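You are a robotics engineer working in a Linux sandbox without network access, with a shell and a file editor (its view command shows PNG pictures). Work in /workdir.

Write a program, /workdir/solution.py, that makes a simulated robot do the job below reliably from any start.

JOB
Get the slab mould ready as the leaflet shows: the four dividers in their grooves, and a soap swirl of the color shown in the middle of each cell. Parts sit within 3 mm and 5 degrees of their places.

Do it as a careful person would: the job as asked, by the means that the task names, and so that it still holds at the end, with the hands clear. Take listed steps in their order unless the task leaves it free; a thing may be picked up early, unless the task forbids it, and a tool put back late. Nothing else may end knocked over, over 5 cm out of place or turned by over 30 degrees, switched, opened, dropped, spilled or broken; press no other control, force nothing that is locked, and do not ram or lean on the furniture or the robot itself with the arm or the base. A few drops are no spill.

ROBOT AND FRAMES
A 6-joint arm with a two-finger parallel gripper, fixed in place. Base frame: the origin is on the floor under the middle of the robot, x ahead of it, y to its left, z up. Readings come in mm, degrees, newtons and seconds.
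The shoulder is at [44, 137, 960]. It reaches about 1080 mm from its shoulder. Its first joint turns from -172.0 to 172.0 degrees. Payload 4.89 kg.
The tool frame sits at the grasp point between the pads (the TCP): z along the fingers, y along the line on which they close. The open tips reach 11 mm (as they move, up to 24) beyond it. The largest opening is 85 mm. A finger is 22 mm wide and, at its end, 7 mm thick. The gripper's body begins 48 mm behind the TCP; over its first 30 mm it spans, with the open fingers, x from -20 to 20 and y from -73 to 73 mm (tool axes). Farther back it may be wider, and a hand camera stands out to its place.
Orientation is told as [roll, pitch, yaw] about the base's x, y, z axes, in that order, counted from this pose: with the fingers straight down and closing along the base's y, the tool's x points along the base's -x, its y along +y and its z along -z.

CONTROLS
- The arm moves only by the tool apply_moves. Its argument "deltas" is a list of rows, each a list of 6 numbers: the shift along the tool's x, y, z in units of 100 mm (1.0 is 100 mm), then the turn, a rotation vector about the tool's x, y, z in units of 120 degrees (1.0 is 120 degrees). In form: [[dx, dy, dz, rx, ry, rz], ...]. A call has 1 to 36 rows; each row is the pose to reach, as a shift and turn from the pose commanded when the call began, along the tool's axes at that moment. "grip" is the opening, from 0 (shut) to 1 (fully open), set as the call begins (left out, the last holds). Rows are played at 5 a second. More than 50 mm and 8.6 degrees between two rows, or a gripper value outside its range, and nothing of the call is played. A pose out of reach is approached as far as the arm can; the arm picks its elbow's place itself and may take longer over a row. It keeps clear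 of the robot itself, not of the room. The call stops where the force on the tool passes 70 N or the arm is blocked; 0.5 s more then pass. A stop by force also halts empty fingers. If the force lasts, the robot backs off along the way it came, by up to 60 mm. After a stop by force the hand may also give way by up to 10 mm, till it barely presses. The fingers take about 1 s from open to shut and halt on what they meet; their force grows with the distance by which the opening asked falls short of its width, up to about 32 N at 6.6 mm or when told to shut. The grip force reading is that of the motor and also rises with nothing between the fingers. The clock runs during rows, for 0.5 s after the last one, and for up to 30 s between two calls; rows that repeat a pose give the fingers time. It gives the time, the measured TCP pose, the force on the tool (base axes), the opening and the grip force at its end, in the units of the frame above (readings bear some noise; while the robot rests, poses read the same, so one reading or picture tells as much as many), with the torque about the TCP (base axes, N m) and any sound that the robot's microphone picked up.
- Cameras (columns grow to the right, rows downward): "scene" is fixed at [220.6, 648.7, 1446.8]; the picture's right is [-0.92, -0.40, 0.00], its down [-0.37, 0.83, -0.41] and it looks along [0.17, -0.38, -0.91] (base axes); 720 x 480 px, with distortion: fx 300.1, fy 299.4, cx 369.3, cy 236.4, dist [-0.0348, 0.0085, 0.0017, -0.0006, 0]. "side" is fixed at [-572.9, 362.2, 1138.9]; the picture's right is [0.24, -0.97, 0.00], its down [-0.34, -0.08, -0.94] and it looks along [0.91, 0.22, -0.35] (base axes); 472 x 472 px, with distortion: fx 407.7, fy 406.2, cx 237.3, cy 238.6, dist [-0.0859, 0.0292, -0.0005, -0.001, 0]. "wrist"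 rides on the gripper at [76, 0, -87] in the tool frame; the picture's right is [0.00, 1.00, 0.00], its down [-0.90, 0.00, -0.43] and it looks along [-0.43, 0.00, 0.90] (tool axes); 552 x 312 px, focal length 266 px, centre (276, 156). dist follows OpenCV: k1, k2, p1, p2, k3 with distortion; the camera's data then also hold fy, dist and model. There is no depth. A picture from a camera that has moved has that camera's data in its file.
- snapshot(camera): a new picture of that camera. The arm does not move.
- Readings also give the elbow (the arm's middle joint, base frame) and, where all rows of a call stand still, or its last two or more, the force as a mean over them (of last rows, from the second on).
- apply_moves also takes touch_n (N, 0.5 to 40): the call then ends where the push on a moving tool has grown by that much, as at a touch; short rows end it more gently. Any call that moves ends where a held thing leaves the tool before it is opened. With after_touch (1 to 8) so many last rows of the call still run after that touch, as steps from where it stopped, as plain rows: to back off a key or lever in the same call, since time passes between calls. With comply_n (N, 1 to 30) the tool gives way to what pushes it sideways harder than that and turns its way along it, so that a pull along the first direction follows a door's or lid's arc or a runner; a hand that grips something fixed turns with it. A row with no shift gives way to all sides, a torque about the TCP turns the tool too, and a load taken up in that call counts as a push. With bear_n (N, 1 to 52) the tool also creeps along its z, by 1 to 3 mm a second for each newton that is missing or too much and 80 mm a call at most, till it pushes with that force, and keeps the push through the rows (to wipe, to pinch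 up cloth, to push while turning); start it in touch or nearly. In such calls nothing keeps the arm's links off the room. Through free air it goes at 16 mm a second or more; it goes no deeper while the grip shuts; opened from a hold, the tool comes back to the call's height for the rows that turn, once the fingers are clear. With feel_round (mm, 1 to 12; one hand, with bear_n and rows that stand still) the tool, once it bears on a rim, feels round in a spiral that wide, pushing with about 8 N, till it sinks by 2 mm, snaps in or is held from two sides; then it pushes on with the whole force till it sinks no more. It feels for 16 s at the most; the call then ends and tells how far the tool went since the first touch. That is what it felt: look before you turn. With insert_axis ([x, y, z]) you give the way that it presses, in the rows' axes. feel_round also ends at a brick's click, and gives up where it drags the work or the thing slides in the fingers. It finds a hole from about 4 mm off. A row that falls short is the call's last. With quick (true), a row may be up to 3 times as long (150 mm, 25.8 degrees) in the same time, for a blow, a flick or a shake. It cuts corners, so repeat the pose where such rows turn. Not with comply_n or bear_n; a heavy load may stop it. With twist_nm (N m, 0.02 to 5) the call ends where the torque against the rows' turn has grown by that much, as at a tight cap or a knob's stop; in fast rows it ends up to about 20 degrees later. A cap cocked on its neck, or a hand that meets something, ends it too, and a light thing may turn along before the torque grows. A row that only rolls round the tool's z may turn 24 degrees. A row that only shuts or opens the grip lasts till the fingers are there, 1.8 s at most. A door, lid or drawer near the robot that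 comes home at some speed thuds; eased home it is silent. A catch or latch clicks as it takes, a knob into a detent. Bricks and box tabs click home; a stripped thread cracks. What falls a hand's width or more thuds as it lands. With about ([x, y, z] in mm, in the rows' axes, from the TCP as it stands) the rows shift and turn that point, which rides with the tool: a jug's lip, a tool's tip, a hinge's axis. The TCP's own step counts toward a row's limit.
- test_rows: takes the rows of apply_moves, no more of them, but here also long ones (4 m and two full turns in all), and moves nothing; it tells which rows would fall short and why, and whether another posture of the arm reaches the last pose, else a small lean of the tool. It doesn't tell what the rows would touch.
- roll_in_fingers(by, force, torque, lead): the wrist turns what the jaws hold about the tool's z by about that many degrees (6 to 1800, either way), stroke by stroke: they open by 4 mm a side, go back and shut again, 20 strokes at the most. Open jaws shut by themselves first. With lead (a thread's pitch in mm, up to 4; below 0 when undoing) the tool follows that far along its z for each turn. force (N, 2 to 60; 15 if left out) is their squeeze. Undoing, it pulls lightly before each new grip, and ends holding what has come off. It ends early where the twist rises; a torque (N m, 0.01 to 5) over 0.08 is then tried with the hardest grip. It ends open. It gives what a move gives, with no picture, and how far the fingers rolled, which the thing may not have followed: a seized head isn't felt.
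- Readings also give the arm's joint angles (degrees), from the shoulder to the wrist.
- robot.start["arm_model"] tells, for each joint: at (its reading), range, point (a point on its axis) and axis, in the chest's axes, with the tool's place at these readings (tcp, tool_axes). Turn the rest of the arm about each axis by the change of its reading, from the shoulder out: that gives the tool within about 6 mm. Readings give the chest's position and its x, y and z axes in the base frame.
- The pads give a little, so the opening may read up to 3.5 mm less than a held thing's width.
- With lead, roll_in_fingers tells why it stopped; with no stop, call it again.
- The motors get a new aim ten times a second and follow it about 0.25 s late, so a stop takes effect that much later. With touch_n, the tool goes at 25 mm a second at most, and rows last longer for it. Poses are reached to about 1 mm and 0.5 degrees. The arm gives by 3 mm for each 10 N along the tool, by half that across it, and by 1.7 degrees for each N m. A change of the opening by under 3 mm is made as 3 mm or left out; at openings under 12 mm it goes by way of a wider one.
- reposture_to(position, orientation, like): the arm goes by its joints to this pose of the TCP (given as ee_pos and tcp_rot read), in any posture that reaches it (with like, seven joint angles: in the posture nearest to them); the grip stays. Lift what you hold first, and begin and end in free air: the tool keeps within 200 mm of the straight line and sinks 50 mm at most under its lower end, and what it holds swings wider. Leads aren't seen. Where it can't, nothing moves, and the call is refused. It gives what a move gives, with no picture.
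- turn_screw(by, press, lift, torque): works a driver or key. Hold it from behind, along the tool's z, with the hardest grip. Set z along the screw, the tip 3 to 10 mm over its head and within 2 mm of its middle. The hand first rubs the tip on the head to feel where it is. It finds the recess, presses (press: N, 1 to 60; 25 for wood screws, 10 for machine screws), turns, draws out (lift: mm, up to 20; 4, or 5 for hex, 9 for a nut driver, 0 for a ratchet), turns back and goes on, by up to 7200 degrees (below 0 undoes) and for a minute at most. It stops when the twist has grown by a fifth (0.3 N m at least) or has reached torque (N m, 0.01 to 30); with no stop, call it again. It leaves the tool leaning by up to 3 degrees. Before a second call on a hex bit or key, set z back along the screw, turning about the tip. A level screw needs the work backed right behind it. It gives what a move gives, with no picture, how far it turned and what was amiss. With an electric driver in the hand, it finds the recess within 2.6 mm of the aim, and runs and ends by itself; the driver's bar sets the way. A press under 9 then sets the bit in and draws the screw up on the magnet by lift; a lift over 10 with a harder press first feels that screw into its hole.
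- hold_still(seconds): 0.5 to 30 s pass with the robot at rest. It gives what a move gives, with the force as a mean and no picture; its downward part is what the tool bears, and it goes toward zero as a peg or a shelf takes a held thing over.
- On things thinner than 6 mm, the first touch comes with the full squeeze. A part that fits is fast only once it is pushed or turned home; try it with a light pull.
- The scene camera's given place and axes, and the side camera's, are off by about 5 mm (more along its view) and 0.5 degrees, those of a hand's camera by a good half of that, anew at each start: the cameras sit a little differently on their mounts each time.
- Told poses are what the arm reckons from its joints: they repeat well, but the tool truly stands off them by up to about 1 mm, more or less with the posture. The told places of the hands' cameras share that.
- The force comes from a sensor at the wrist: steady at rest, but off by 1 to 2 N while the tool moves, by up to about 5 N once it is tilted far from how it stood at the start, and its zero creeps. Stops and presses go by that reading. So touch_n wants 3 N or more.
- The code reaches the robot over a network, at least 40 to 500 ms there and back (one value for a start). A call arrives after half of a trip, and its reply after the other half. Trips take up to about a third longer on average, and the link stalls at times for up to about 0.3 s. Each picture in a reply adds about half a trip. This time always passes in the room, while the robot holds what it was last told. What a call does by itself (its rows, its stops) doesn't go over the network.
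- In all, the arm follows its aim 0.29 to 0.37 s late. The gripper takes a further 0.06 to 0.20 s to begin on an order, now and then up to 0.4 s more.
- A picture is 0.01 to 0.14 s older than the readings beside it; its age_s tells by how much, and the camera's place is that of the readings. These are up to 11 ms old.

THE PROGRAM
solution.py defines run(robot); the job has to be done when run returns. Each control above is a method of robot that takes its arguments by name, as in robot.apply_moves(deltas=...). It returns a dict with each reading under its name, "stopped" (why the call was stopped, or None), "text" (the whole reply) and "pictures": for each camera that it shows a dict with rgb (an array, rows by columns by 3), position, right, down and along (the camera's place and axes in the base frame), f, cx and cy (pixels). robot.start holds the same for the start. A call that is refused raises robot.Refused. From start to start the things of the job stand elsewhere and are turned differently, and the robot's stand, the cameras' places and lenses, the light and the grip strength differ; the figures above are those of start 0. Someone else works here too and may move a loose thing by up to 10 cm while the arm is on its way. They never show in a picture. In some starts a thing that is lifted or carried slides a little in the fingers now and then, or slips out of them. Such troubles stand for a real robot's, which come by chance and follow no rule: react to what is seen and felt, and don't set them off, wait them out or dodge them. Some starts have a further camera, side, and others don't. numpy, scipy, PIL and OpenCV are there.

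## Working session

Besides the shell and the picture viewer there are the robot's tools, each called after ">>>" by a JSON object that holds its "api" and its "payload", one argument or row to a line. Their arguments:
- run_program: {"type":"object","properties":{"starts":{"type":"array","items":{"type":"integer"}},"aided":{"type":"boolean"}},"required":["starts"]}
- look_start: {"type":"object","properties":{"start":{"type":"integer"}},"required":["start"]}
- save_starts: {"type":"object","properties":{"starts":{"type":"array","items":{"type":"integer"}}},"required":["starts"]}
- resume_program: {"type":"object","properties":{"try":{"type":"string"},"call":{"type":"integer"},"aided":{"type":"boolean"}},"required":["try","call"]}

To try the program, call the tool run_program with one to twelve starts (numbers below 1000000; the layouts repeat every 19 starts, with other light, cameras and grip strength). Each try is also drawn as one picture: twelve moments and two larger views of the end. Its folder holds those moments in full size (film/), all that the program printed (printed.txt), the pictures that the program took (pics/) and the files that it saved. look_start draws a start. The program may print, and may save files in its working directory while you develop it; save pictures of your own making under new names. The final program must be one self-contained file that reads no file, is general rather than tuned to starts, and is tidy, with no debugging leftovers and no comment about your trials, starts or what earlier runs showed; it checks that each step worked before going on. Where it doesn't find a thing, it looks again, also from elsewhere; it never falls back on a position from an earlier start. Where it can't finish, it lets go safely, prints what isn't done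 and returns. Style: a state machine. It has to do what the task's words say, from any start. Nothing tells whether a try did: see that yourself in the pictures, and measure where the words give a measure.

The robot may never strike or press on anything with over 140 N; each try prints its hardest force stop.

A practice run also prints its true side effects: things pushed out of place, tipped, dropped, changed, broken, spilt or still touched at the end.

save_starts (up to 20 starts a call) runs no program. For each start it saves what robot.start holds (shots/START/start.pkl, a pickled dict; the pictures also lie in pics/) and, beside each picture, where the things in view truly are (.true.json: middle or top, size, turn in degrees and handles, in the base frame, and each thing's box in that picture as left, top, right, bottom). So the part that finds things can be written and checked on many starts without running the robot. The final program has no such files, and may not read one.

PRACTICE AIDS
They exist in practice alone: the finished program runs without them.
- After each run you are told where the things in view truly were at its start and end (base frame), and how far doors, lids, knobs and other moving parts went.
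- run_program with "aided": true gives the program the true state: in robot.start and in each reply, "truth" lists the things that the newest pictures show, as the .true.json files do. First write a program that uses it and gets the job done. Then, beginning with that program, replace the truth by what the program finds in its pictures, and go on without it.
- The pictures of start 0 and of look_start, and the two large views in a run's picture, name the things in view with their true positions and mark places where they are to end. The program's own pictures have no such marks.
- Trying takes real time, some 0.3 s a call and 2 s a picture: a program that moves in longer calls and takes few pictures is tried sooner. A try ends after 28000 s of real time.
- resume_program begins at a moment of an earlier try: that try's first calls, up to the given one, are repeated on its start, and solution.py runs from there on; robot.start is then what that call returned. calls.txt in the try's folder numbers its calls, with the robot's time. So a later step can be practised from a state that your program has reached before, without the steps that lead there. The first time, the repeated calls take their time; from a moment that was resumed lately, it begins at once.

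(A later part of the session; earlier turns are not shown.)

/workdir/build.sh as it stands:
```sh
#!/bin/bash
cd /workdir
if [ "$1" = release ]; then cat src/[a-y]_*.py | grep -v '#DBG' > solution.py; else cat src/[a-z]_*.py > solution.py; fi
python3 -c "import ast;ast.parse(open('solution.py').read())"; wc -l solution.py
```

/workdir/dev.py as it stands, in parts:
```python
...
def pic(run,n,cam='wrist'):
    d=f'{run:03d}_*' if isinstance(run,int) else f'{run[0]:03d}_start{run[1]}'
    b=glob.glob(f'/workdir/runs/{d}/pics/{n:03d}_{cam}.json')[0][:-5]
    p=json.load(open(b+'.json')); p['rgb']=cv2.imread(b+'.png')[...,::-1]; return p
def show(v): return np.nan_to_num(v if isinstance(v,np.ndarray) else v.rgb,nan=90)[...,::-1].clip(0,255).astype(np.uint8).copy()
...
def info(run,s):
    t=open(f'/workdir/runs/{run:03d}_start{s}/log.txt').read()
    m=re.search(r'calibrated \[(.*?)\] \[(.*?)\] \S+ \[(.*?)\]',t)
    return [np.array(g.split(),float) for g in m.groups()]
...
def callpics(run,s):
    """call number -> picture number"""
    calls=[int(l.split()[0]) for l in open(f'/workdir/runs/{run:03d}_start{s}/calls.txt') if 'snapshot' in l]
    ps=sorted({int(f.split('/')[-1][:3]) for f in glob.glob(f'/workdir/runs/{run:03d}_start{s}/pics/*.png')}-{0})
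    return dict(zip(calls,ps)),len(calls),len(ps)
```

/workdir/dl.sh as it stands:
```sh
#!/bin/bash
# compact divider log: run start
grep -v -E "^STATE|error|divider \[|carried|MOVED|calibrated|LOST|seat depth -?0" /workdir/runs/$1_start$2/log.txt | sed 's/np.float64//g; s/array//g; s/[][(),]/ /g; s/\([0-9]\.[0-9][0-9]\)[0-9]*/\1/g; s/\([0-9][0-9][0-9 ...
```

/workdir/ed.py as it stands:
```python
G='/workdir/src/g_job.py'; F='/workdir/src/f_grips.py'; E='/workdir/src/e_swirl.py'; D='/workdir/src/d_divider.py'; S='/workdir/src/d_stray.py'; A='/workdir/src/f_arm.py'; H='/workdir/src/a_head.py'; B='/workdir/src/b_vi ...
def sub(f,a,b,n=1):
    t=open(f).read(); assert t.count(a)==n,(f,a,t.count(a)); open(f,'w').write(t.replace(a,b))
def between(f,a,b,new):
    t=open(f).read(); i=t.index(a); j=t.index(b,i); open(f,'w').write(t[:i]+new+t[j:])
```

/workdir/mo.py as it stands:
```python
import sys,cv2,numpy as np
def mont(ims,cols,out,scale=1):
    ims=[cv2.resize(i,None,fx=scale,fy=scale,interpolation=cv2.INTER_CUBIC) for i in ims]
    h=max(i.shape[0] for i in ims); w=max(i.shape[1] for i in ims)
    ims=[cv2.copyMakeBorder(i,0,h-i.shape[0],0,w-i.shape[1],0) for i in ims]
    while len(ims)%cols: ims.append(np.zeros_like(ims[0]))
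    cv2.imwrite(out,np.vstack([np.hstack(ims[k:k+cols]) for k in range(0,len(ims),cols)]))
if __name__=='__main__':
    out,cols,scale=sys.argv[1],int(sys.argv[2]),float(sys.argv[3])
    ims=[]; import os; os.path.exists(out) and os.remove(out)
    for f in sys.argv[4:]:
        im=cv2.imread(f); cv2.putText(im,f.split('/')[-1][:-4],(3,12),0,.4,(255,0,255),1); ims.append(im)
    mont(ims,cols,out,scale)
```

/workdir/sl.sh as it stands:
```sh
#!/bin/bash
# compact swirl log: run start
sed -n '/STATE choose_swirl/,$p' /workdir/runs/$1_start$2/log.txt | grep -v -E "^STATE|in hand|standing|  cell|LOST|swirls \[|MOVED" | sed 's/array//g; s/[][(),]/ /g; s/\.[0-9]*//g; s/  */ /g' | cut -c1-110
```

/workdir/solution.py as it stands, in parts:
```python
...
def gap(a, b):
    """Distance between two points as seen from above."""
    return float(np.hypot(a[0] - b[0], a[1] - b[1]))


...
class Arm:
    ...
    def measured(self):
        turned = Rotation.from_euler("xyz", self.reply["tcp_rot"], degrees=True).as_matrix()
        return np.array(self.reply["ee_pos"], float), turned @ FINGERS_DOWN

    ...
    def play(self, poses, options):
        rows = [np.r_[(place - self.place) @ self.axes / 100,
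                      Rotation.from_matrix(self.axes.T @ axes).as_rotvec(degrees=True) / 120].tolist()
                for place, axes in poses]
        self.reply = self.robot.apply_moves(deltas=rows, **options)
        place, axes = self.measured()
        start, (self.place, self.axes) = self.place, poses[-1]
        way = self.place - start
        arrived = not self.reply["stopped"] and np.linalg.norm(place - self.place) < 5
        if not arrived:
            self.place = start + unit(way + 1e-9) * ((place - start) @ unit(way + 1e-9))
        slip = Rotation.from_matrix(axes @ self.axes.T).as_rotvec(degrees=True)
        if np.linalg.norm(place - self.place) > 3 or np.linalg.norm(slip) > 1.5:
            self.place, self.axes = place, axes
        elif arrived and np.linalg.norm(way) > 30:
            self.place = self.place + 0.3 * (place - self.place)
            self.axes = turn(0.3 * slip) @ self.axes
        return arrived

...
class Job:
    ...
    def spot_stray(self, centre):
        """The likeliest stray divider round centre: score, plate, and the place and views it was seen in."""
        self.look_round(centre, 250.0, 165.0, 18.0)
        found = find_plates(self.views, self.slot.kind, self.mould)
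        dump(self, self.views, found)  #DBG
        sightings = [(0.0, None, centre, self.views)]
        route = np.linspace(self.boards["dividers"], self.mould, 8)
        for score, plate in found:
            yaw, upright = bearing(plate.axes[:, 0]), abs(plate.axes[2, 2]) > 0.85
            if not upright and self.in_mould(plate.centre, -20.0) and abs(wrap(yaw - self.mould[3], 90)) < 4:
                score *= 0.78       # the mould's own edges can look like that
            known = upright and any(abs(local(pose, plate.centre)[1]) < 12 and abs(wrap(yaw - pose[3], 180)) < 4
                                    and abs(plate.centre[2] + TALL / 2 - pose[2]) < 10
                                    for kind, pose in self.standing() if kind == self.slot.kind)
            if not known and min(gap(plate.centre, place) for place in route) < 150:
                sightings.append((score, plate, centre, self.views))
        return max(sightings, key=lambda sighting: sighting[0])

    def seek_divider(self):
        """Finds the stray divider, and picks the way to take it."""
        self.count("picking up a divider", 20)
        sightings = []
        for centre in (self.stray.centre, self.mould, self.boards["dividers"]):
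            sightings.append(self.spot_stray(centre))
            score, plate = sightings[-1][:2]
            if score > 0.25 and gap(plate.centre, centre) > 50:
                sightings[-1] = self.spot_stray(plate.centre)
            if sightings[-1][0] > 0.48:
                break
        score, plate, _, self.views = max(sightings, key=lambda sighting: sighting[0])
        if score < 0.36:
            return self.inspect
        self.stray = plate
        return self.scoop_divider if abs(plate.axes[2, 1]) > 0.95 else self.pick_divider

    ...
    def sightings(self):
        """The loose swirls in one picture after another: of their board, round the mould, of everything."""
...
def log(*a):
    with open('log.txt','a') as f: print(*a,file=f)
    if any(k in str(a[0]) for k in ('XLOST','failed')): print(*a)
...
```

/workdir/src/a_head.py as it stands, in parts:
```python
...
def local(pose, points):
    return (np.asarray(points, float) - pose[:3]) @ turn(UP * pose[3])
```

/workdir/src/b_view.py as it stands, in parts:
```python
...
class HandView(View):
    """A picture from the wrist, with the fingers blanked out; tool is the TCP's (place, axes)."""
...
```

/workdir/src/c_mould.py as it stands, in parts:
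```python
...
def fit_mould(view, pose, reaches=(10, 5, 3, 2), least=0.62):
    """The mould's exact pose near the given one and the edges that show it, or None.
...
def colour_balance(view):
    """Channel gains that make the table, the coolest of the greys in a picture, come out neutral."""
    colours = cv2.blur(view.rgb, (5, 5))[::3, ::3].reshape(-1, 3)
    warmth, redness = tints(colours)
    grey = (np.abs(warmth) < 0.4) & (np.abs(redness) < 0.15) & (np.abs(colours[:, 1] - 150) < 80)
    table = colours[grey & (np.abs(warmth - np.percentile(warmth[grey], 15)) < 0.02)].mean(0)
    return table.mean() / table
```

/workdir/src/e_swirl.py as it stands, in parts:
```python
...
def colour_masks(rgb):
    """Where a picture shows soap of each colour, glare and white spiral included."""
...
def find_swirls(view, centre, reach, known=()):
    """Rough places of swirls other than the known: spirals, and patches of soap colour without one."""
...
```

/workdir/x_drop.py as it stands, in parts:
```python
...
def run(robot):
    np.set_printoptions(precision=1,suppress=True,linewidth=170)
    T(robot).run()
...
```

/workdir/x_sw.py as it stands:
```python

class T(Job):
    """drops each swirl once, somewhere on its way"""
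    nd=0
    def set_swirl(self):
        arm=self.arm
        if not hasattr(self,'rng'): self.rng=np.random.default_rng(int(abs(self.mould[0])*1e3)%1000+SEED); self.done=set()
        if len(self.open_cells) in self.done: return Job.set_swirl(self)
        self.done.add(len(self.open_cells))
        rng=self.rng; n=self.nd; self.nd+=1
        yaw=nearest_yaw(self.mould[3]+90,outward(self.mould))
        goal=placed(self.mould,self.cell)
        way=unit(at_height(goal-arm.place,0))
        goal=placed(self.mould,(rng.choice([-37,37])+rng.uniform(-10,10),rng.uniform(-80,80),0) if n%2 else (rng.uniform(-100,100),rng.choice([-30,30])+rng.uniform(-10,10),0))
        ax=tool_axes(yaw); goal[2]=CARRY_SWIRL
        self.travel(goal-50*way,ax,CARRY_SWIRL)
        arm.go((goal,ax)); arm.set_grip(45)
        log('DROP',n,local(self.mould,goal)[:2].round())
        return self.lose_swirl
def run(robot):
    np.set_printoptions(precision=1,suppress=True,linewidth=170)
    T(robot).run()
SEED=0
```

```bash
cd /workdir; cat runs/027_start2/printed.txt | cut -c1-300; grep -v -E "apply_moves$|snapshot$" runs/027_start2/calls.txt | head; ./dl.sh 027 2; cat dev.py
```

```text
 astride 134 583 786 82.2 134 584 786 82.3 
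DROP long 0.69
 plates 0 | 0.74 279 690 774 e=1.2 tilt 83/84
 plates 1 | 0.76 278 691 774 e=1.2 tilt 83/84 | 0.48 85. 590 766 e=0.3 tilt 1/0
 scoop 1307 284 710 781 -36.8 -35.1 0. 44.6 20.70
 pick 7 290 698 789 -5.6 8.3 0. 33.8 57.65 39.65 4.71 0.6
 reached 6.9
 shut 40.1
 laid -0.1 0. 1.3 40.1 0.0
 plates 2 | 0.79 367 682 778 e=0.7 tilt 90/90
 scoop 33 353 682 788 0.8 -52. 0. 90.9 0.13
 shut 4.1 -1. -1.2 -0.1 
 stood -0. 0. -1.2 
 astride 365 790 817 0.6 364 791 817 0.5 
RECOVERED after 2 seeks
 astride 85. 590 786 82.2 85.2 590 786 82.3 
DROP long 0.71
 plates 3 | 0.74 265 626 778 e=0.6 tilt 95/94 | 0.53 366 724 771 e=1.2 tilt 0/0
 plates 4 | 0.79 265 626 778 e=0.7 tilt 95/94 | 0.50 366 725 770 e=1.6 tilt 0/0
 scoop 1230 245 597 794 51. 3.6 0. 12.6 19.13
 pick 12 258 621 798 -6.8 10.2 0. 33.9 57.84 39.84 3.49 0.7
 reached -0.8
 shut 0.0
 plates 5 | 0.74 291 628 774 e=0.9 tilt 86/86 | 0.50 366 724 770 e=1.5 tilt 0/0
 scoop 1319 312 630 781 41.6 29.2 0. 33.5 21.02
 pick 14 310 647 788 -7.5 7.4 0. 45.1 57.89 39.89 5.60 0.0
 reached 7.0
 shut 40.1
 laid -0. 0. 0.4 39.6 0.0
 plates 6 | 0.76 366 707 791 e=0.9 tilt 90/90
 scoop 20 358 690 794 5.4 -52. 0. 87.8 0.0
 shut 4.1 -1.1 -0.7 0.3 
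 stood -0. -0. -1. 
 astride 367 596 817 0.5 365 597 817 0.9 
RECOVERED after 3 seeks
 astride 35.5 597 786 82.1 35.8 597 786 82.2 
DROP short 0.55
 plates 7 | 0.43 210 644 759 e=1.2 tilt 1/0 | 0.35 349 611 759 x | 0.32 360 611 759 x
 plates 8 | 0.47 210 645 760 e=1.0 tilt 0/0 | 0.42 -16. 604 761 e=5.2 tilt 3/0
 plates 9 | 0.61 212 644 759 e=1.2 tilt 7/0 | 0.35 357 609 758 x | 0.30 343 692 771 x
 plates 10 | 0.57 210 645 754 e=6.1 tilt 2/0 | 0.44 -16. 604 764 e=2.9 tilt 2/0 | 0.34 421 792 755 x
 pick 1 210 644 786 -0.2 0. 0. 86.6 20.57 4.0 0.09 0.0
 reached 6.8
 shut 4.1
 straightened 4.1
 stood 0. -0. -6.2 
 astride 484 694 817 90.5 484 694 817 90.4 
RECOVERED after 1 seeks
 astride -14.1 603 786 82.2 -13.7 605 786 82.2 
DROP short 1.0
 plates 11 | 0.69 310 681 793 e=0.2 tilt 91/90 | 0.38 402 693 771 e=2.0 tilt 6/0 | 0.31 383 764 771 x
 scoop 666 322 683 802 -11. 50.8 0. 102 10.57
 pick 8 310 680 812 0.2 0. 0. -77.6 57.99 39.99 0.03 0.0
 reached 1.6
 shut 40.1
 laid 0. 0. 0.1 40.1 0.0
 plates 12 | 0.68 366 683 793 e=1.6 tilt 90/90 | 0.36 385 692 775 x | 0.33 374 621 782 x
 scoop 16 358 694 798 0.9 -52. 0. 90.7 0.0
 shut 4.1 -1.2 -0.6 0.6 
 stood -0. -0. -0.3 
 astride 247 692 817 90.5 247 691 817 90.5 
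RECOVERED after 2 seeks
import json,glob,time,sys,pickle
import warnings; warnings.filterwarnings('ignore')
for f in sorted(glob.glob('/workdir/src/[a-f]_*.py')): exec(compile(open(f).read(),f,'exec'))
from mo import mont
np.set_printoptions(precision=2,suppress=True,linewidth=170)
def pic(run,n,cam='wrist'):
    d=f'{run:03d}_*' if isinstance(run,int) else f'{run[0]:03d}_start{run[1]}'
    b=glob.glob(f'/workdir/runs/{d}/pics/{n:03d}_{cam}.json')[0][:-5]
    p=json.load(open(b+'.json')); p['rgb']=cv2.imread(b+'.png')[...,::-1]; return p
def show(v): return np.nan_to_num(v if isinstance(v,np.ndarray) else v.rgb,nan=90)[...,::-1].clip(0,255).astype(np.uint8).copy()
import re
def info(run,s):
    t=open(f'/workdir/runs/{run:03d}_start{s}/log.txt').read()
    m=re.search(r'calibrated \[(.*?)\] \[(.*?)\] \S+ \[(.*?)\]',t)
    return [np.array(g.split(),float) for g in m.groups()]
def pics(run,s): return sorted(int(f.split('/')[-1][:3]) for f in glob.glob(f'/workdir/runs/{run:03d}_start{s}/pics/*wrist.png'))
def callpics(run,s):
    """call number -> picture number"""
    calls=[int(l.split()[0]) for l in open(f'/workdir/runs/{run:03d}_start{s}/calls.txt') if 'snapshot' in l]
    ps=sorted({int(f.split('/')[-1][:3]) for f in glob.glob(f'/workdir/runs/{run:03d}_start{s}/pics/*.png')}-{0})
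    return dict(zip(calls,ps)),len(calls),len(ps)
```

```bash
cd /workdir; grep -n "seat depth" runs/027_start2/log.txt; grep -n -E "MOVED" runs/027_start2/log.txt; tail -5 runs/027_start2/calls.txt; grep -c . runs/027_start2/calls.txt; awk '{print $4}' runs/027_start2/calls.txt | sort | uniq -c
```

```text
38:  seat depth 0.4 [-0.9 -0.8  0.4] 4.1
80:  seat depth -0.2 [-0.8 -0.3  0.9] 4.1
109:  seat depth 0.1 [-1.5  0.2  0.4] 4.1
143:  seat depth -0.1 [-0.9  0.1  1.3] 4.1
49:  MOULD MOVED [366.3 693.5 777.    0.5] [366.5 694.4 776.2   0.5]
91:  MOULD MOVED [366.1 693.8 777.1   0.5] [367.  694.2 775.9   0.5]
94:  MOULD MOVED [366.1 693.8 777.1   0.5] [366.9 694.5 776.2   0.5]
313 800.4 s apply_moves
314 802.0 s apply_moves
315 802.2 s snapshot
316 805.5 s apply_moves
317 805.7 s snapshot
317
    221 apply_moves
     96 snapshot
```

```bash
cd /workdir; cat > /tmp/e1.py <<'EOF'
from ed import *
sub(G,'''        route = np.linspace(self.boards["dividers"], self.mould, 8)
''','''        route = np.concatenate([np.linspace(board, self.mould, 8) for board in self.boards.values()])
''')
sub(G,'''        for centre in (self.stray.centre, self.mould, self.boards["dividers"]):
            sightings.append(self.spot_stray(centre))
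''','''        for centre in (self.stray.centre, self.mould, *(self.boards[name] for name in sorted(self.boards))):
            if any(gap(centre, sighting[2]) < 30 for sighting in sightings):
                continue
            sightings.append(self.spot_stray(centre))
''')
sub(A,'''        place, axes = self.measured()
        start, (self.place''','''        if self.reply['stopped'] and 'touch' not in str(self.reply['stopped']): log('  FORCESTOP failed',self.reply['stopped'],self.reply['time'],self.reply['ee_pos'],self.reply['ft_force'],options)  #DBG
        place, axes = self.measured()
        start, (self.place''')
EOF
python3 /tmp/e1.py; ./build.sh; cat x_sw.py >> solution.py
```

```text
2052 solution.py
```

>>> {"api": "run_program", "payload": {
  "starts": [9,4,2],
  "aided": true
}}

```text
start 9: the program ran to its end; ended at 2009 s after 696 calls; force stops 0; side effects: none; picture: runs/028_start9/film.png
truly, at the start (base frame, mm): slab mould middle [304.0, 583.0, 758.0], turned 3.0 degrees; long divider middle [33.0, 520.0, 766.0], turned 98.0 degrees; short divider middle [-66.0, 506.0, 766.0], turned 98.0 degrees; long divider middle [82.0, 527.0, 766.0], turned 98.0 degrees; short divider middle [-17.0, 513.0, 766.0], turned 98.0 degrees; red soap swirl middle [590.0, 454.0, 757.0], turned -75.0 degrees; yellow soap swirl middle [570.0, 518.0, 757.0], turned -28.0 degrees; green soap swirl middle [549.0, 598.0, 757.0], turned 19.0 degrees; yellow soap swirl middle [640.0, 538.0, 757.0], turned 66.0 degrees; green soap swirl middle [619.0, 617.0, 757.0], turned 113.0 degrees; red soap swirl middle [657.0, 465.0, 757.0], turned 160.0 degrees; green soap swirl middle [700.0, 633.0, 757.0], turned 84.0 degrees; red soap swirl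 middle [737.0, 495.0, 757.0], turned -160.0 degrees; yellow soap swirl middle [705.0, 561.0, 757.0], turned -59.0 degrees; divider board middle [8.0, 517.0, 749.0], turned 8.0 degrees
truly, at the end (base frame, mm): slab mould middle [304.0, 583.0, 758.0], turned 3.0 degrees; long divider middle [306.0, 553.0, 771.0], turned 3.0 degrees; short divider middle [267.0, 581.0, 771.0], turned 93.0 degrees; long divider middle [303.0, 613.0, 771.0], turned 3.0 degrees; short divider middle [341.0, 585.0, 771.0], turned 93.0 degrees; red soap swirl middle [228.0, 638.0, 762.0], turned -76.0 degrees; yellow soap swirl middle [381.0, 525.0, 762.0], turned -30.0 degrees; green soap swirl middle [234.0, 519.0, 762.0], turned 114.0 degrees; yellow soap swirl middle [302.0, 642.0, 762.0], turned 166.0 degrees; green soap swirl middle [305.0, 582.0, 762.0], turned 1.0 degrees; red soap swirl middle [306.0, 522.0, 762.0], turned -88.0 degrees; green soap swirl middle [375.0, 646.0, 762.0], turned 126.0 degrees; red soap swirl middle [378.0, 585.0, 762.0], turned -165.0 degrees; yellow soap swirl middle [231.0, 579.0, 762.0], turned 43.0 degrees; divider board middle [9.0, 517.0, 749.0], turned 8.0 degrees; slab mould leaflet middle [463.0, 877.0, 873.0], turned -4.0 degrees
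ommanded pose now lies on the row's line, as far along as the tool got 1478.1 [250.4, 592.3, 796.8] [1.3, 1.4, 0.3] {'touch_n': 3.0}
  FORCESTOP failed stopped in row 9: the force on the tool changed by as much as was asked; the commanded pose now lies on the row's line, as far along as the tool got 1542.8 [382.4, 525.9, 779.5] [1.0, 0.8, 1.0] {'touch_n': 3.0}
  FORCESTOP failed stopped in row 5: the force on the tool changed by as much as was asked; the commanded pose now lies on the row's line, as far along as the tool got 1547.4 [380.8, 524.3, 779.4] [1.6, 0.5, 0.1] {'touch_n': 3.0}
  FORCESTOP failed stopped in row 17: the force on the tool changed by as much as was asked; the commanded pose now lies on the row's line, as far along as the tool got 1595.5 [249.1, 593.0, 796.9] [1.5, 0.9, 0.4] {'touch_n': 3.0}
  FORCESTOP failed stopped in row 14: the force on the tool changed by as much as was asked; the commanded pose now lies on the row's line, as far along as the tool got 1642.2 [237.1, 584.2, 796.9] [1.2, 0.4, 0.2] {'touch_n': 3.0}
  FORCESTOP failed stopped in row 9: the force on the tool changed by as much as was asked; the commanded pose now lies on the row's line, as far along as the tool got 1706.8 [375.5, 646.1, 779.5] [1.4, 1.0, 0.2] {'touch_n': 3.0}
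  FORCESTOP failed stopped in row 8: the force on the tool changed by as much as was asked; the commanded pose now lies on the row's line, as far along as the tool got 1810.3 [231.2, 580.1, 779.5] [1.0, 0.7, 0.0] {'touch_n': 3.0}
  FORCESTOP failed stopped in row 15: the force on the tool changed by as much as was asked; the commanded pose now lies on the row's line, as far along as the tool got 1892.1 [368.7, 599.3, 804.5] [1.7, 0.6, 0.7] {'touch_n': 3.0}
  FORCESTOP failed stopped in row 5: the force on the tool changed by as much as was asked; the commanded pose now lies on the row's line, as far along as the tool got 1952.7 [601.8, 428.4, 773.3] [0.1, 1.6, 2.4] {'touch_n': 3.0}
  FORCESTOP failed stopped in row 7: the force on the tool changed by as much as was asked; the commanded pose now lies on the row's line, as far along as the tool got 1996.7 [378.4, 586.4, 780.1] [1.6, 0.8, 0.4] {'touch_n': 3.0}
  FORCESTOP failed stopped in row 5: the force on the tool changed by as much as was asked; the commanded pose now lies on the row's line, as far along as the tool got 2001.3 [377.5, 586.3, 780.2] [1.9, 0.6, 0.0] {'touch_n': 3.0}
The mould is ready: four dividers and nine swirls are in place.

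start 4: the program ran to its end; ended at 3226 s after 1254 calls; force stops 0; side effects: none; picture: runs/028_start4/film.png
truly, at the start (base frame, mm): slab mould middle [360.0, 646.0, 758.0], turned -82.0 degrees; long divider middle [48.0, 572.0, 766.0], turned 84.0 degrees; short divider middle [-52.0, 582.0, 766.0], turned 84.0 degrees; long divider middle [97.0, 567.0, 766.0], turned 84.0 degrees; short divider middle [-2.0, 577.0, 766.0], turned 84.0 degrees; red soap swirl middle [564.0, 546.0, 757.0], turned -82.0 degrees; yellow soap swirl middle [553.0, 612.0, 757.0], turned -35.0 degrees; green soap swirl middle [543.0, 694.0, 757.0], turned 12.0 degrees; yellow soap swirl middle [625.0, 622.0, 757.0], turned 59.0 degrees; green soap swirl middle [615.0, 703.0, 757.0], turned 106.0 degrees; red soap swirl middle [632.0, 548.0, 757.0], turned 153.0 degrees; green soap swirl middle [730.0, 704.0, 755.0], turned 116.0 degrees; red soap swirl middle [699.0, 558.0, 757.0], turned -113.0 degrees; yellow soap swirl middle [702.0, 614.0, 757.0], turned -14.0 degrees; divider board middle [23.0, 574.0, 749.0], turned -6.0 degrees
truly, at the end (base frame, mm): slab mould middle [360.0, 645.0, 758.0], turned -82.0 degrees; long divider middle [331.0, 640.0, 771.0], turned 98.0 degrees; short divider middle [366.0, 609.0, 771.0], turned 8.0 degrees; long divider middle [390.0, 649.0, 771.0], turned 98.0 degrees; short divider middle [355.0, 682.0, 771.0], turned 8.0 degrees; red soap swirl middle [371.0, 572.0, 762.0], turned 45.0 degrees; yellow soap swirl middle [312.0, 564.0, 762.0], turned -117.0 degrees; green soap swirl middle [291.0, 710.0, 762.0], turned 118.0 degrees; yellow soap swirl middle [350.0, 719.0, 762.0], turned -29.0 degrees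; green soap swirl middle [360.0, 646.0, 762.0], turned 96.0 degrees; red soap swirl middle [301.0, 638.0, 762.0], turned 157.0 degrees; green soap swirl middle [399.0, 706.0, 762.0], turned 142.0 degrees; red soap swirl middle [562.0, 516.0, 757.0], turned 175.0 degrees; yellow soap swirl middle [419.0, 654.0, 762.0], turned -89.0 degrees; swirl board middle [622.0, 625.0, 743.0], turned 8.0 degrees; slab mould leaflet middle [463.0, 995.0, 873.0], turned -5.0 degrees
rce on the tool changed by as much as was asked; the commanded pose now lies on the row's line, as far along as the tool got 2961.6 [563.0, 516.1, 774.8] [-1.0, -0.4, 1.0] {'touch_n': 3.0}
  FORCESTOP failed stopped in row 10: the force on the tool changed by as much as was asked; the commanded pose now lies on the row's line, as far along as the tool got 3023.2 [409.3, 727.4, 801.5] [-0.9, -0.6, 2.4] {'touch_n': 5.0}
  lowering failed
  FORCESTOP failed stopped in row 10: the force on the tool changed by as much as was asked; the commanded pose now lies on the row's line, as far along as the tool got 3030.9 [409.9, 726.8, 801.5] [-1.2, 0.0, 1.0] {'touch_n': 5.0}
  lowering failed
  FORCESTOP failed stopped in row 11: the force on the tool changed by as much as was asked; the commanded pose now lies on the row's line, as far along as the tool got 3042.5 [563.0, 515.9, 774.6] [-0.6, -0.1, 0.6] {'touch_n': 3.0}
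  FORCESTOP failed stopped in row 10: the force on the tool changed by as much as was asked; the commanded pose now lies on the row's line, as far along as the tool got 3103.2 [410.4, 727.2, 801.9] [-1.1, -0.5, 1.8] {'touch_n': 5.0}
  lowering failed
  FORCESTOP failed stopped in row 10: the force on the tool changed by as much as was asked; the commanded pose now lies on the row's line, as far along as the tool got 3110.8 [410.5, 727.4, 801.8] [-1.1, 0.7, 1.9] {'touch_n': 5.0}
  lowering failed
  FORCESTOP failed stopped in row 12: the force on the tool changed by as much as was asked; the commanded pose now lies on the row's line, as far along as the tool got 3122.7 [563.1, 515.8, 774.9] [-0.5, 0.7, 1.1] {'touch_n': 3.0}
  FORCESTOP failed stopped in row 10: the force on the tool changed by as much as was asked; the commanded pose now lies on the row's line, as far along as the tool got 3182.7 [409.9, 726.4, 801.3] [-0.6, 0.3, 1.2] {'touch_n': 5.0}
  lowering failed
  FORCESTOP failed stopped in row 10: the force on the tool changed by as much as was asked; the commanded pose now lies on the row's line, as far along as the tool got 3190.4 [409.6, 727.2, 801.2] [-1.6, 0.0, 2.6] {'touch_n': 5.0}
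  lowering failed
  FORCESTOP failed stopped in row 12: the force on the tool changed by as much as was asked; the commanded pose now lies on the row's line, as far along as the tool got 3202.2 [563.0, 515.6, 774.3] [-0.8, 0.5, 1.2] {'touch_n': 3.0}
Not finished, as fetching a swirl failed 30 times. Still to be put in: 0 dividers, and swirls ['red', 'green'].

start 2: the program ran to its end; ended at 1515 s after 655 calls; force stops 0; side effects: none; picture: runs/028_start2/film.png
truly, at the start (base frame, mm): slab mould middle [367.0, 693.0, 758.0], turned 0.0 degrees; long divider middle [85.0, 590.0, 766.0], turned 82.0 degrees; short divider middle [-14.0, 604.0, 766.0], turned 82.0 degrees; long divider middle [135.0, 583.0, 766.0], turned 82.0 degrees; short divider middle [36.0, 597.0, 766.0], turned 82.0 degrees; red soap swirl middle [562.0, 581.0, 757.0], turned 78.0 degrees; yellow soap swirl middle [571.0, 635.0, 757.0], turned -42.0 degrees; green soap swirl middle [570.0, 718.0, 757.0], turned 5.0 degrees; yellow soap swirl middle [643.0, 637.0, 757.0], turned 52.0 degrees; green soap swirl middle [642.0, 719.0, 757.0], turned 99.0 degrees; red soap swirl middle [642.0, 562.0, 757.0], turned 146.0 degrees; green soap swirl middle [728.0, 714.0, 757.0], turned -136.0 degrees; red soap swirl middle [710.0, 564.0, 757.0], turned -120.0 degrees; yellow soap swirl middle [733.0, 640.0, 757.0], turned -81.0 degrees; divider board middle [61.0, 593.0, 749.0], turned -8.0 degrees
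truly, at the end (base frame, mm): slab mould middle [366.0, 693.0, 758.0], turned 0.0 degrees; long divider middle [366.0, 663.0, 771.0], turned 0.0 degrees; short divider middle [329.0, 692.0, 771.0], turned 90.0 degrees; long divider middle [366.0, 723.0, 771.0], turned 0.0 degrees; short divider middle [403.0, 693.0, 771.0], turned 90.0 degrees; red soap swirl middle [291.0, 753.0, 762.0], turned 171.0 degrees; yellow soap swirl middle [291.0, 691.0, 762.0], turned 39.0 degrees; green soap swirl middle [292.0, 633.0, 762.0], turned 169.0 degrees; yellow soap swirl middle [368.0, 694.0, 762.0], turned 64.0 degrees; green soap swirl middle [598.0, 698.0, 757.0], turned 13.0 degrees; red soap swirl middle [642.0, 562.0, 757.0], turned 146.0 degrees; green soap swirl middle [650.0, 637.0, 757.0], turned -150.0 degrees; red soap swirl middle [710.0, 564.0, 757.0], turned -120.0 degrees; yellow soap swirl middle [365.0, 752.0, 762.0], turned -60.0 degrees; swirl board middle [641.0, 640.0, 743.0], turned 1.0 degrees; slab mould leaflet middle [399.0, 1058.0, 873.0], turned -11.0 degrees
 as much as was asked; the commanded pose now lies on the row's line, as far along as the tool got 1276.8 [599.4, 697.8, 774.3] [-0.5, -0.1, 1.3] {'touch_n': 3.0}
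  FORCESTOP failed stopped in row 10: the force on the tool changed by as much as was asked; the commanded pose now lies on the row's line, as far along as the tool got 1334.2 [365.6, 693.2, 801.6] [-1.4, 0.7, 1.8] {'touch_n': 5.0}
  lowering failed
  FORCESTOP failed stopped in row 10: the force on the tool changed by as much as was asked; the commanded pose now lies on the row's line, as far along as the tool got 1341.9 [365.5, 693.2, 801.9] [-1.4, 0.7, 1.7] {'touch_n': 5.0}
  lowering failed
  FORCESTOP failed stopped in row 12: the force on the tool changed by as much as was asked; the commanded pose now lies on the row's line, as far along as the tool got 1353.2 [599.1, 696.7, 774.6] [-0.9, 0.6, 1.4] {'touch_n': 3.0}
  FORCESTOP failed stopped in row 10: the force on the tool changed by as much as was asked; the commanded pose now lies on the row's line, as far along as the tool got 1413.3 [365.9, 693.0, 801.6] [-1.3, 0.8, 1.4] {'touch_n': 5.0}
  lowering failed
  FORCESTOP failed stopped in row 10: the force on the tool changed by as much as was asked; the commanded pose now lies on the row's line, as far along as the tool got 1421.1 [365.8, 693.3, 801.7] [-1.3, 0.3, 1.6] {'touch_n': 5.0}
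  lowering failed
  FORCESTOP failed stopped in row 11: the force on the tool changed by as much as was asked; the commanded pose now lies on the row's line, as far along as the tool got 1432.2 [598.9, 697.1, 774.7] [-1.0, 0.6, 0.4] {'touch_n': 3.0}
  FORCESTOP failed stopped in row 10: the force on the tool changed by as much as was asked; the commanded pose now lies on the row's line, as far along as the tool got 1489.0 [366.6, 693.9, 801.2] [-0.9, 1.0, 0.8] {'touch_n': 5.0}
  lowering failed
  FORCESTOP failed stopped in row 10: the force on the tool changed by as much as was asked; the commanded pose now lies on the row's line, as far along as the tool got 1496.7 [366.1, 694.1, 801.4] [-1.3, 0.7, 0.9] {'touch_n': 5.0}
  lowering failed
  FORCESTOP failed stopped in row 27: the force on the tool changed by as much as was asked; the commanded pose now lies on the row's line, as far along as the tool got 1507.1 [598.4, 698.5, 774.3] [-1.2, 1.1, 0.4] {'touch_n': 4.0}
Not finished, as standing a swirl up failed 12 times. Still to be put in: 0 dividers, and swirls ['green', 'green', 'red', 'red', 'yellow'].
```

```bash
cd /workdir; sed -i "s/'touch' not in str(self.reply\['stopped'\])/'as much as was asked' not in str(self.reply['stopped'])/" src/f_arm.py; sed -i 's/"^STATE|in hand/"FORCESTOP|^STATE|in hand/' sl.sh; grep -v FORCESTOP runs/028_start2/log.txt | sed -n '/DROP 3/,$p' | cut -c1-170 | head -90
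```

```text
DROP 3 [32. -7.]
STATE lose_swirl 521.2
  LOST swirl [397.8 686.1 832.1]
STATE inspect 522.7
STATE choose_swirl 524.1
STATE fetch_swirl 524.1
  swirl ('yellow', array([390.6, 688.3, 767.3]), 94.6) [('y', [389.0, 688.0, 766.0], 90)]
STATE take_swirl 539.8
  grip [390.6 688.3 784. ] [0.  0.  0.  4.3] 41.0 96 29.6 29.6
STATE drag_swirl 539.8
  drag [385.4 688.2 783.1] [-0.1 13.7  0. ] -2.8
STATE inspect 556.9
STATE choose_swirl 558.4
STATE fetch_swirl 558.4
  swirl ('yellow', array([391. , 691.3, 767.8]), 99.1) [('y', [389.0, 691.0, 766.0], 90)]
STATE take_swirl 574.2
  grip [387.  691.2 784. ] [0.  0.  0.  1.4] 34.5 122 25.1 25.1
STATE drag_swirl 574.2
  drag [385.9 691.2 784.3] [-30.   -0.8   0. ] -3.9
STATE inspect 592.2
STATE choose_swirl 597.7
STATE seek_swirls 597.7
  swirls [('r', 642, 562), ('r', 709, 564), ('g', 642, 718), ('g', 727, 714), ('y', 733, 640)]
STATE choose_swirl 600.4
STATE fetch_swirl 600.4
  swirl ('yellow', array([733.9, 641.1, 755.8]), 1.0) [('y', [733.0, 640.0, 757.0], 0)]
STATE take_swirl 603.0
  grip [733.2 639.3 774.1] [ 5.6 -2.2  0.  68.7] 41.0 7 0.0 0.0
  shut 29.5
STATE set_swirl 617.1
  in hand [ 0.1 -0.  19. ] (array([-0.1, -0.4, 19.1]), 1.4) 29.5 [(array([ 1.3,  0.1, 17.7]), 1)]
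  lowered [-0.   0.1 -1. ] 29.5
  standing (array([0.3, 0.2, 0.1]), 2.1)
STATE inspect 634.2
  cell (0.0, 60.0) yellow [ 0.1 -0.3  0. ] 1.1 0.92
STATE choose_swirl 639.8
STATE seek_swirls 639.8
  swirls [('r', 642, 562), ('g', 642, 719), ('r', 709, 564), ('g', 728, 715)]
STATE choose_swirl 642.5
STATE fetch_swirl 642.5
  swirl ('green', array([642.7, 719.2, 756.6]), 0.5) [('g', [642.0, 719.0, 757.0], 0)]
STATE take_swirl 644.9
  grip [641.7 718.4 774.9] [ 2.4 -3.2  0.  37.1] 41.0 6 0.0 0.0
  shut 29.5
STATE set_swirl 658.4
DROP 4 [-15. -37.]
STATE lose_swirl 665.1
  LOST swirl [351.1 656.2 832. ]
STATE inspect 666.7
STATE choose_swirl 672.0
STATE fetch_swirl 672.0
  swirl ('green', array([350.1, 647.5, 766.5]), 93.2) [('g', [351.0, 647.0, 766.0], 90)]
STATE take_swirl 687.3
  grip [350.1 647.5 784. ] [ 0.   0.   0.  92.1] 41.0 94 29.6 29.6
STATE drag_swirl 687.3
  drag [350.2 646.4 782. ] [18.   0.2  0. ] -1.8
STATE inspect 702.4
STATE choose_swirl 709.9
STATE fetch_swirl 709.9
  swirl ('green', array([360.6, 647.4, 765.8]), 92.2) [('g', [361.0, 647.0, 766.0], 90)]
STATE take_swirl 725.3
  grip [360.6 647.4 784. ] [ 0.   0.   0.  90.3] 41.0 93 24.5 24.5
STATE drag_swirl 725.3
  drag [360.6 644.4 781.1] [  0.1 -24.8   0. ] -0.9
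STATE inspect 745.7
STATE choose_swirl 753.2
STATE fetch_swirl 753.2
  swirl ('green', array([360.5, 622.2, 761.2]), 179.8) [('g', [361.0, 622.0, 762.0], 180)]
STATE take_swirl 768.8
  grip [360.5 622.2 779.2] [ 0.  0.  0. 28.] 41.0 181 20.4 20.4
STATE drag_swirl 768.8
  drag [360.5 622.2 772.2] [ 5.5 11.1  0. ] 0.3
STATE inspect 790.4
STATE choose_swirl 792.1
STATE fetch_swirl 792.1
  swirl ('yellow', array([373.8, 690.6, 763.6]), 178.0) [('y', [374.0, 691.0, 762.0], 180)]
STATE take_swirl 808.0
  grip [370.8 694.2 782.2] [-10.6  -9.1   0.  130.6] 34.5 213 23.7 23.7
STATE drag_swirl 808.0
  drag [373.8 690.6 775.1] [-8.4  2.5  0. ] -2.7
STATE inspect 830.5
STATE choose_swirl 836.0
STATE fetch_swirl 836.0
  swirl ('green', array([364.7, 630.5, 761.1]), 179.9) [('g', [365.0, 630.0, 762.0], 180)]
STATE take_swirl 851.4
  grip [364.7 630.5 779.1] [ 0.   0.   0.  90.5] 37.0 189 0.0 0.0
  shut 29.5
STATE restand_swirl 874.4
  restand [574. 577. 760.] [ 22.1  55.8   0.  -21.6]
  lowered [0.1 0.2 2.6] 29.5
```

```bash
cd /workdir; grep -v FORCESTOP runs/028_start2/log.txt | sed -n '/restand \[574. 577/,$p' | cut -c1-150 | grep -v -E "in hand|standing" | head -75
```

```text
  restand [574. 577. 760.] [ 22.1  55.8   0.  -21.6]
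  lowered [-0.2 -0.1  3.5] 29.5
STATE fetch_swirl 452.1
  swirl ('green', array([580.5, 574.4, 756.8]), 0.4) [('g', [580.0, 574.0, 757.0], 0)]
STATE take_swirl 456.6
  grip [580.5 574.4 774.8] [ 0.   0.   0.  35.6] 41.0 1 0.0 0.0
  shut 29.5
STATE set_swirl 476.3
  lowered [ 0.1 -0.  -0.1] 29.5
STATE inspect 492.4
  cell (-74.0, -60.0) green [ 0.1  0.6 -0.1] 0.7 0.97
STATE choose_swirl 494.1
STATE fetch_swirl 494.1
  swirl ('yellow', array([643.9, 637.5, 755.9]), 0.1) [('y', [643.0, 637.0, 757.0], 0)]
STATE take_swirl 497.3
  grip [643.9 637.5 773.9] [ 0.   0.   0.  35.8] 41.0 0 0.0 0.0
  shut 30.0
STATE set_swirl 515.0
DROP 3 [32. -7.]
STATE lose_swirl 521.2
  LOST swirl [397.8 686.1 832.1]
STATE inspect 522.7
STATE choose_swirl 524.1
STATE fetch_swirl 524.1
  swirl ('yellow', array([390.6, 688.3, 767.3]), 94.6) [('y', [389.0, 688.0, 766.0], 90)]
STATE take_swirl 539.8
  grip [390.6 688.3 784. ] [0.  0.  0.  4.3] 41.0 96 29.6 29.6
STATE drag_swirl 539.8
  drag [385.4 688.2 783.1] [-0.1 13.7  0. ] -2.8
STATE inspect 556.9
STATE choose_swirl 558.4
STATE fetch_swirl 558.4
  swirl ('yellow', array([391. , 691.3, 767.8]), 99.1) [('y', [389.0, 691.0, 766.0], 90)]
STATE take_swirl 574.2
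  grip [387.  691.2 784. ] [0.  0.  0.  1.4] 34.5 122 25.1 25.1
STATE drag_swirl 574.2
  drag [385.9 691.2 784.3] [-30.   -0.8   0. ] -3.9
STATE inspect 592.2
STATE choose_swirl 597.7
STATE seek_swirls 597.7
  swirls [('r', 642, 562), ('r', 709, 564), ('g', 642, 718), ('g', 727, 714), ('y', 733, 640)]
STATE choose_swirl 600.4
STATE fetch_swirl 600.4
  swirl ('yellow', array([733.9, 641.1, 755.8]), 1.0) [('y', [733.0, 640.0, 757.0], 0)]
STATE take_swirl 603.0
  grip [733.2 639.3 774.1] [ 5.6 -2.2  0.  68.7] 41.0 7 0.0 0.0
  shut 29.5
STATE set_swirl 617.1
  lowered [-0.   0.1 -1. ] 29.5
STATE inspect 634.2
  cell (0.0, 60.0) yellow [ 0.1 -0.3  0. ] 1.1 0.92
STATE choose_swirl 639.8
STATE seek_swirls 639.8
  swirls [('r', 642, 562), ('g', 642, 719), ('r', 709, 564), ('g', 728, 715)]
STATE choose_swirl 642.5
STATE fetch_swirl 642.5
  swirl ('green', array([642.7, 719.2, 756.6]), 0.5) [('g', [642.0, 719.0, 757.0], 0)]
STATE take_swirl 644.9
  grip [641.7 718.4 774.9] [ 2.4 -3.2  0.  37.1] 41.0 6 0.0 0.0
  shut 29.5
STATE set_swirl 658.4
DROP 4 [-15. -37.]
STATE lose_swirl 665.1
  LOST swirl [351.1 656.2 832. ]
STATE inspect 666.7
STATE choose_swirl 672.0
STATE fetch_swirl 672.0
  swirl ('green', array([350.1, 647.5, 766.5]), 93.2) [('g', [351.0, 647.0, 766.0], 90)]
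STATE take_swirl 687.3
  grip [350.1 647.5 784. ] [ 0.   0.   0.  92.1] 41.0 94 29.6 29.6
STATE drag_swirl 687.3
  drag [350.2 646.4 782. ] [18.   0.2  0. ] -1.8
STATE inspect 702.4
STATE choose_swirl 709.9
STATE fetch_swirl 709.9
```

```bash
cd /workdir; cat > t_in.py <<'EOF'
# show the snapshots between two times with what find_swirls makes of them: run start t0 t1
from dev import *
run,s=int(sys.argv[1]),int(sys.argv[2]); t0,t1=float(sys.argv[3]),float(sys.argv[4])
mount,mould,bal=info(run,s)
cp,_,_=callpics(run,s)
ims=[]
for l in open(f'runs/{run:03d}_start{s}/calls.txt'):
    w=l.split()
    if 'snapshot' in l and t0<=float(w[1])<=t1:
        p=pic((run,s),cp[int(w[0])])
        v=HandView(p,mount,bal.astype(np.float32),float(sys.argv[5+len(ims)]) if len(sys.argv)>5+len(ims) else 85.,4)
        f=fit_mould(v,mould); m=f[0] if f else mould
        im=show(v)
        sw=find_swirls(v,m,200.)
        print(w[1],cp[int(w[0])],[(x.colour[0],local(m,x.centre)[:2].round().tolist()) for x in sw])
        mk=np.zeros_like(im)
        for c,k in colour_masks(v.rgb).items(): mk[k>0]={'red':(0,0,255),'green':(0,255,0),'yellow':(0,255,255)}[c]
        ims.append(np.hstack([im,mk]))
cv2.imwrite('v/show.png',cv2.resize(np.vstack(ims),None,fx=1.4,fy=1.4))
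EOF
python3 t_in.py 28 2 592 598 85 0
```

```text
593.9 312 [('g', [-75.0, -59.0]), ('r', [-76.0, 64.0]), ('y', [-76.0, 1.0]), ('y', [194.0, -71.0]), ('y', [196.0, -39.0]), ('y', [194.0, -7.0]), ('y', [195.0, 25.0]), ('y', [-200.0, -18.0]), ('y', [-200.0, -51.0]), ('y', [-200.0, -83.0]), ('y', [172.0, 48.0]), ('y', [174.0, -96.0]), ('y', [167.0, -25.0]), ('y', [166.0, 11.0]), ('y', [165.0, -57.0]), ('y', [8.0, 3.0]), ('y', [-180.0, 7.0]), ('y', [201.0, 64.0]), ('y', [-172.0, -34.0])]
597.8 315 [('g', [-75.0, -59.0]), ('r', [-76.0, 64.0]), ('y', [-76.0, 1.0]), ('y', [195.0, -71.0]), ('y', [195.0, -39.0]), ('y', [194.0, -7.0]), ('y', [195.0, 25.0]), ('y', [-200.0, -18.0]), ('y', [-199.0, -50.0]), ('y', [-201.0, -82.0]), ('y', [172.0, 48.0]), ('y', [172.0, -94.0]), ('y', [166.0, 11.0]), ('y', [166.0, -55.0]), ('y', [166.0, -23.0]), ('y', [8.0, 3.0]), ('y', [-180.0, 7.0]), ('y', [201.0, 64.0]), ('y', [199.0, -112.0])]
```

View /workdir/v/show.png

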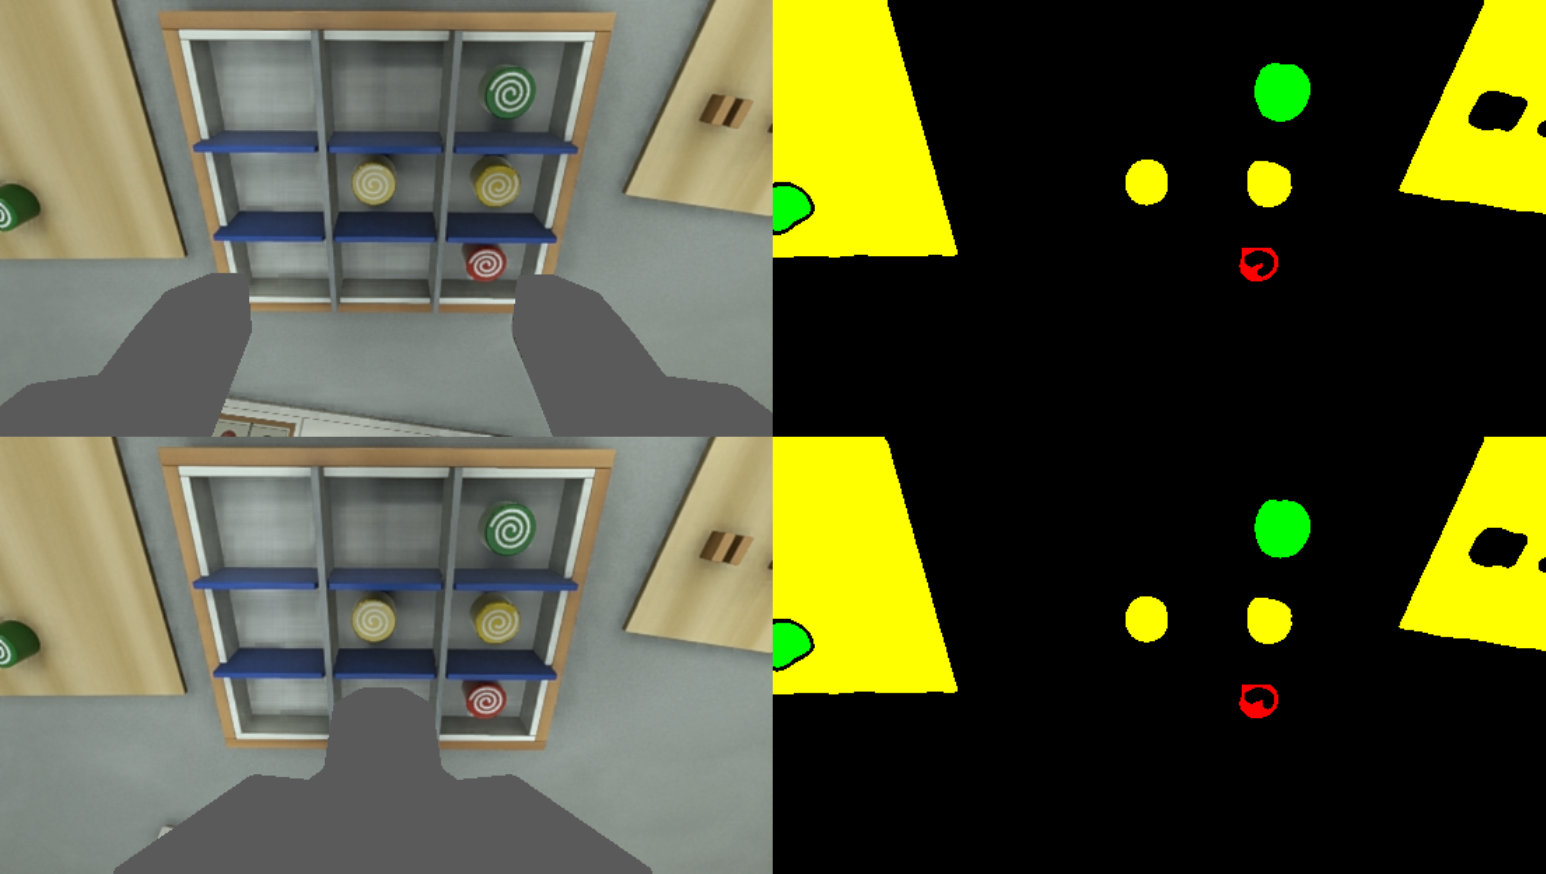

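```bash
cd /workdir; cat >> dev.py <<'EOF'
def balance(run,s):
    cp,_,_=callpics(run,s)
    return colour_balance(HandView(pic((run,s),cp[min(cp)]),np.zeros(6),np.ones(3,np.float32),85.,16)).astype(np.float32)
EOF
sed -i 's/^cp,_,_=callpics(run,s)/cp,_,_=callpics(run,s); bal=balance(run,s); print(bal)/' t_in.py; sed -i 's/precision=1/precision=2/' x_sw.py x_drop.py x_lay.py;  python3 t_in.py 28 2 592 598 85 0
```

```text
[0.93 0.97 1.11]
593.9 312 [('g', [-75.0, -59.0]), ('r', [-76.0, 64.0]), ('y', [-76.0, 1.0])]
597.8 315 [('g', [-75.0, -59.0]), ('r', [-76.0, 64.0]), ('y', [-76.0, 1.0])]
```

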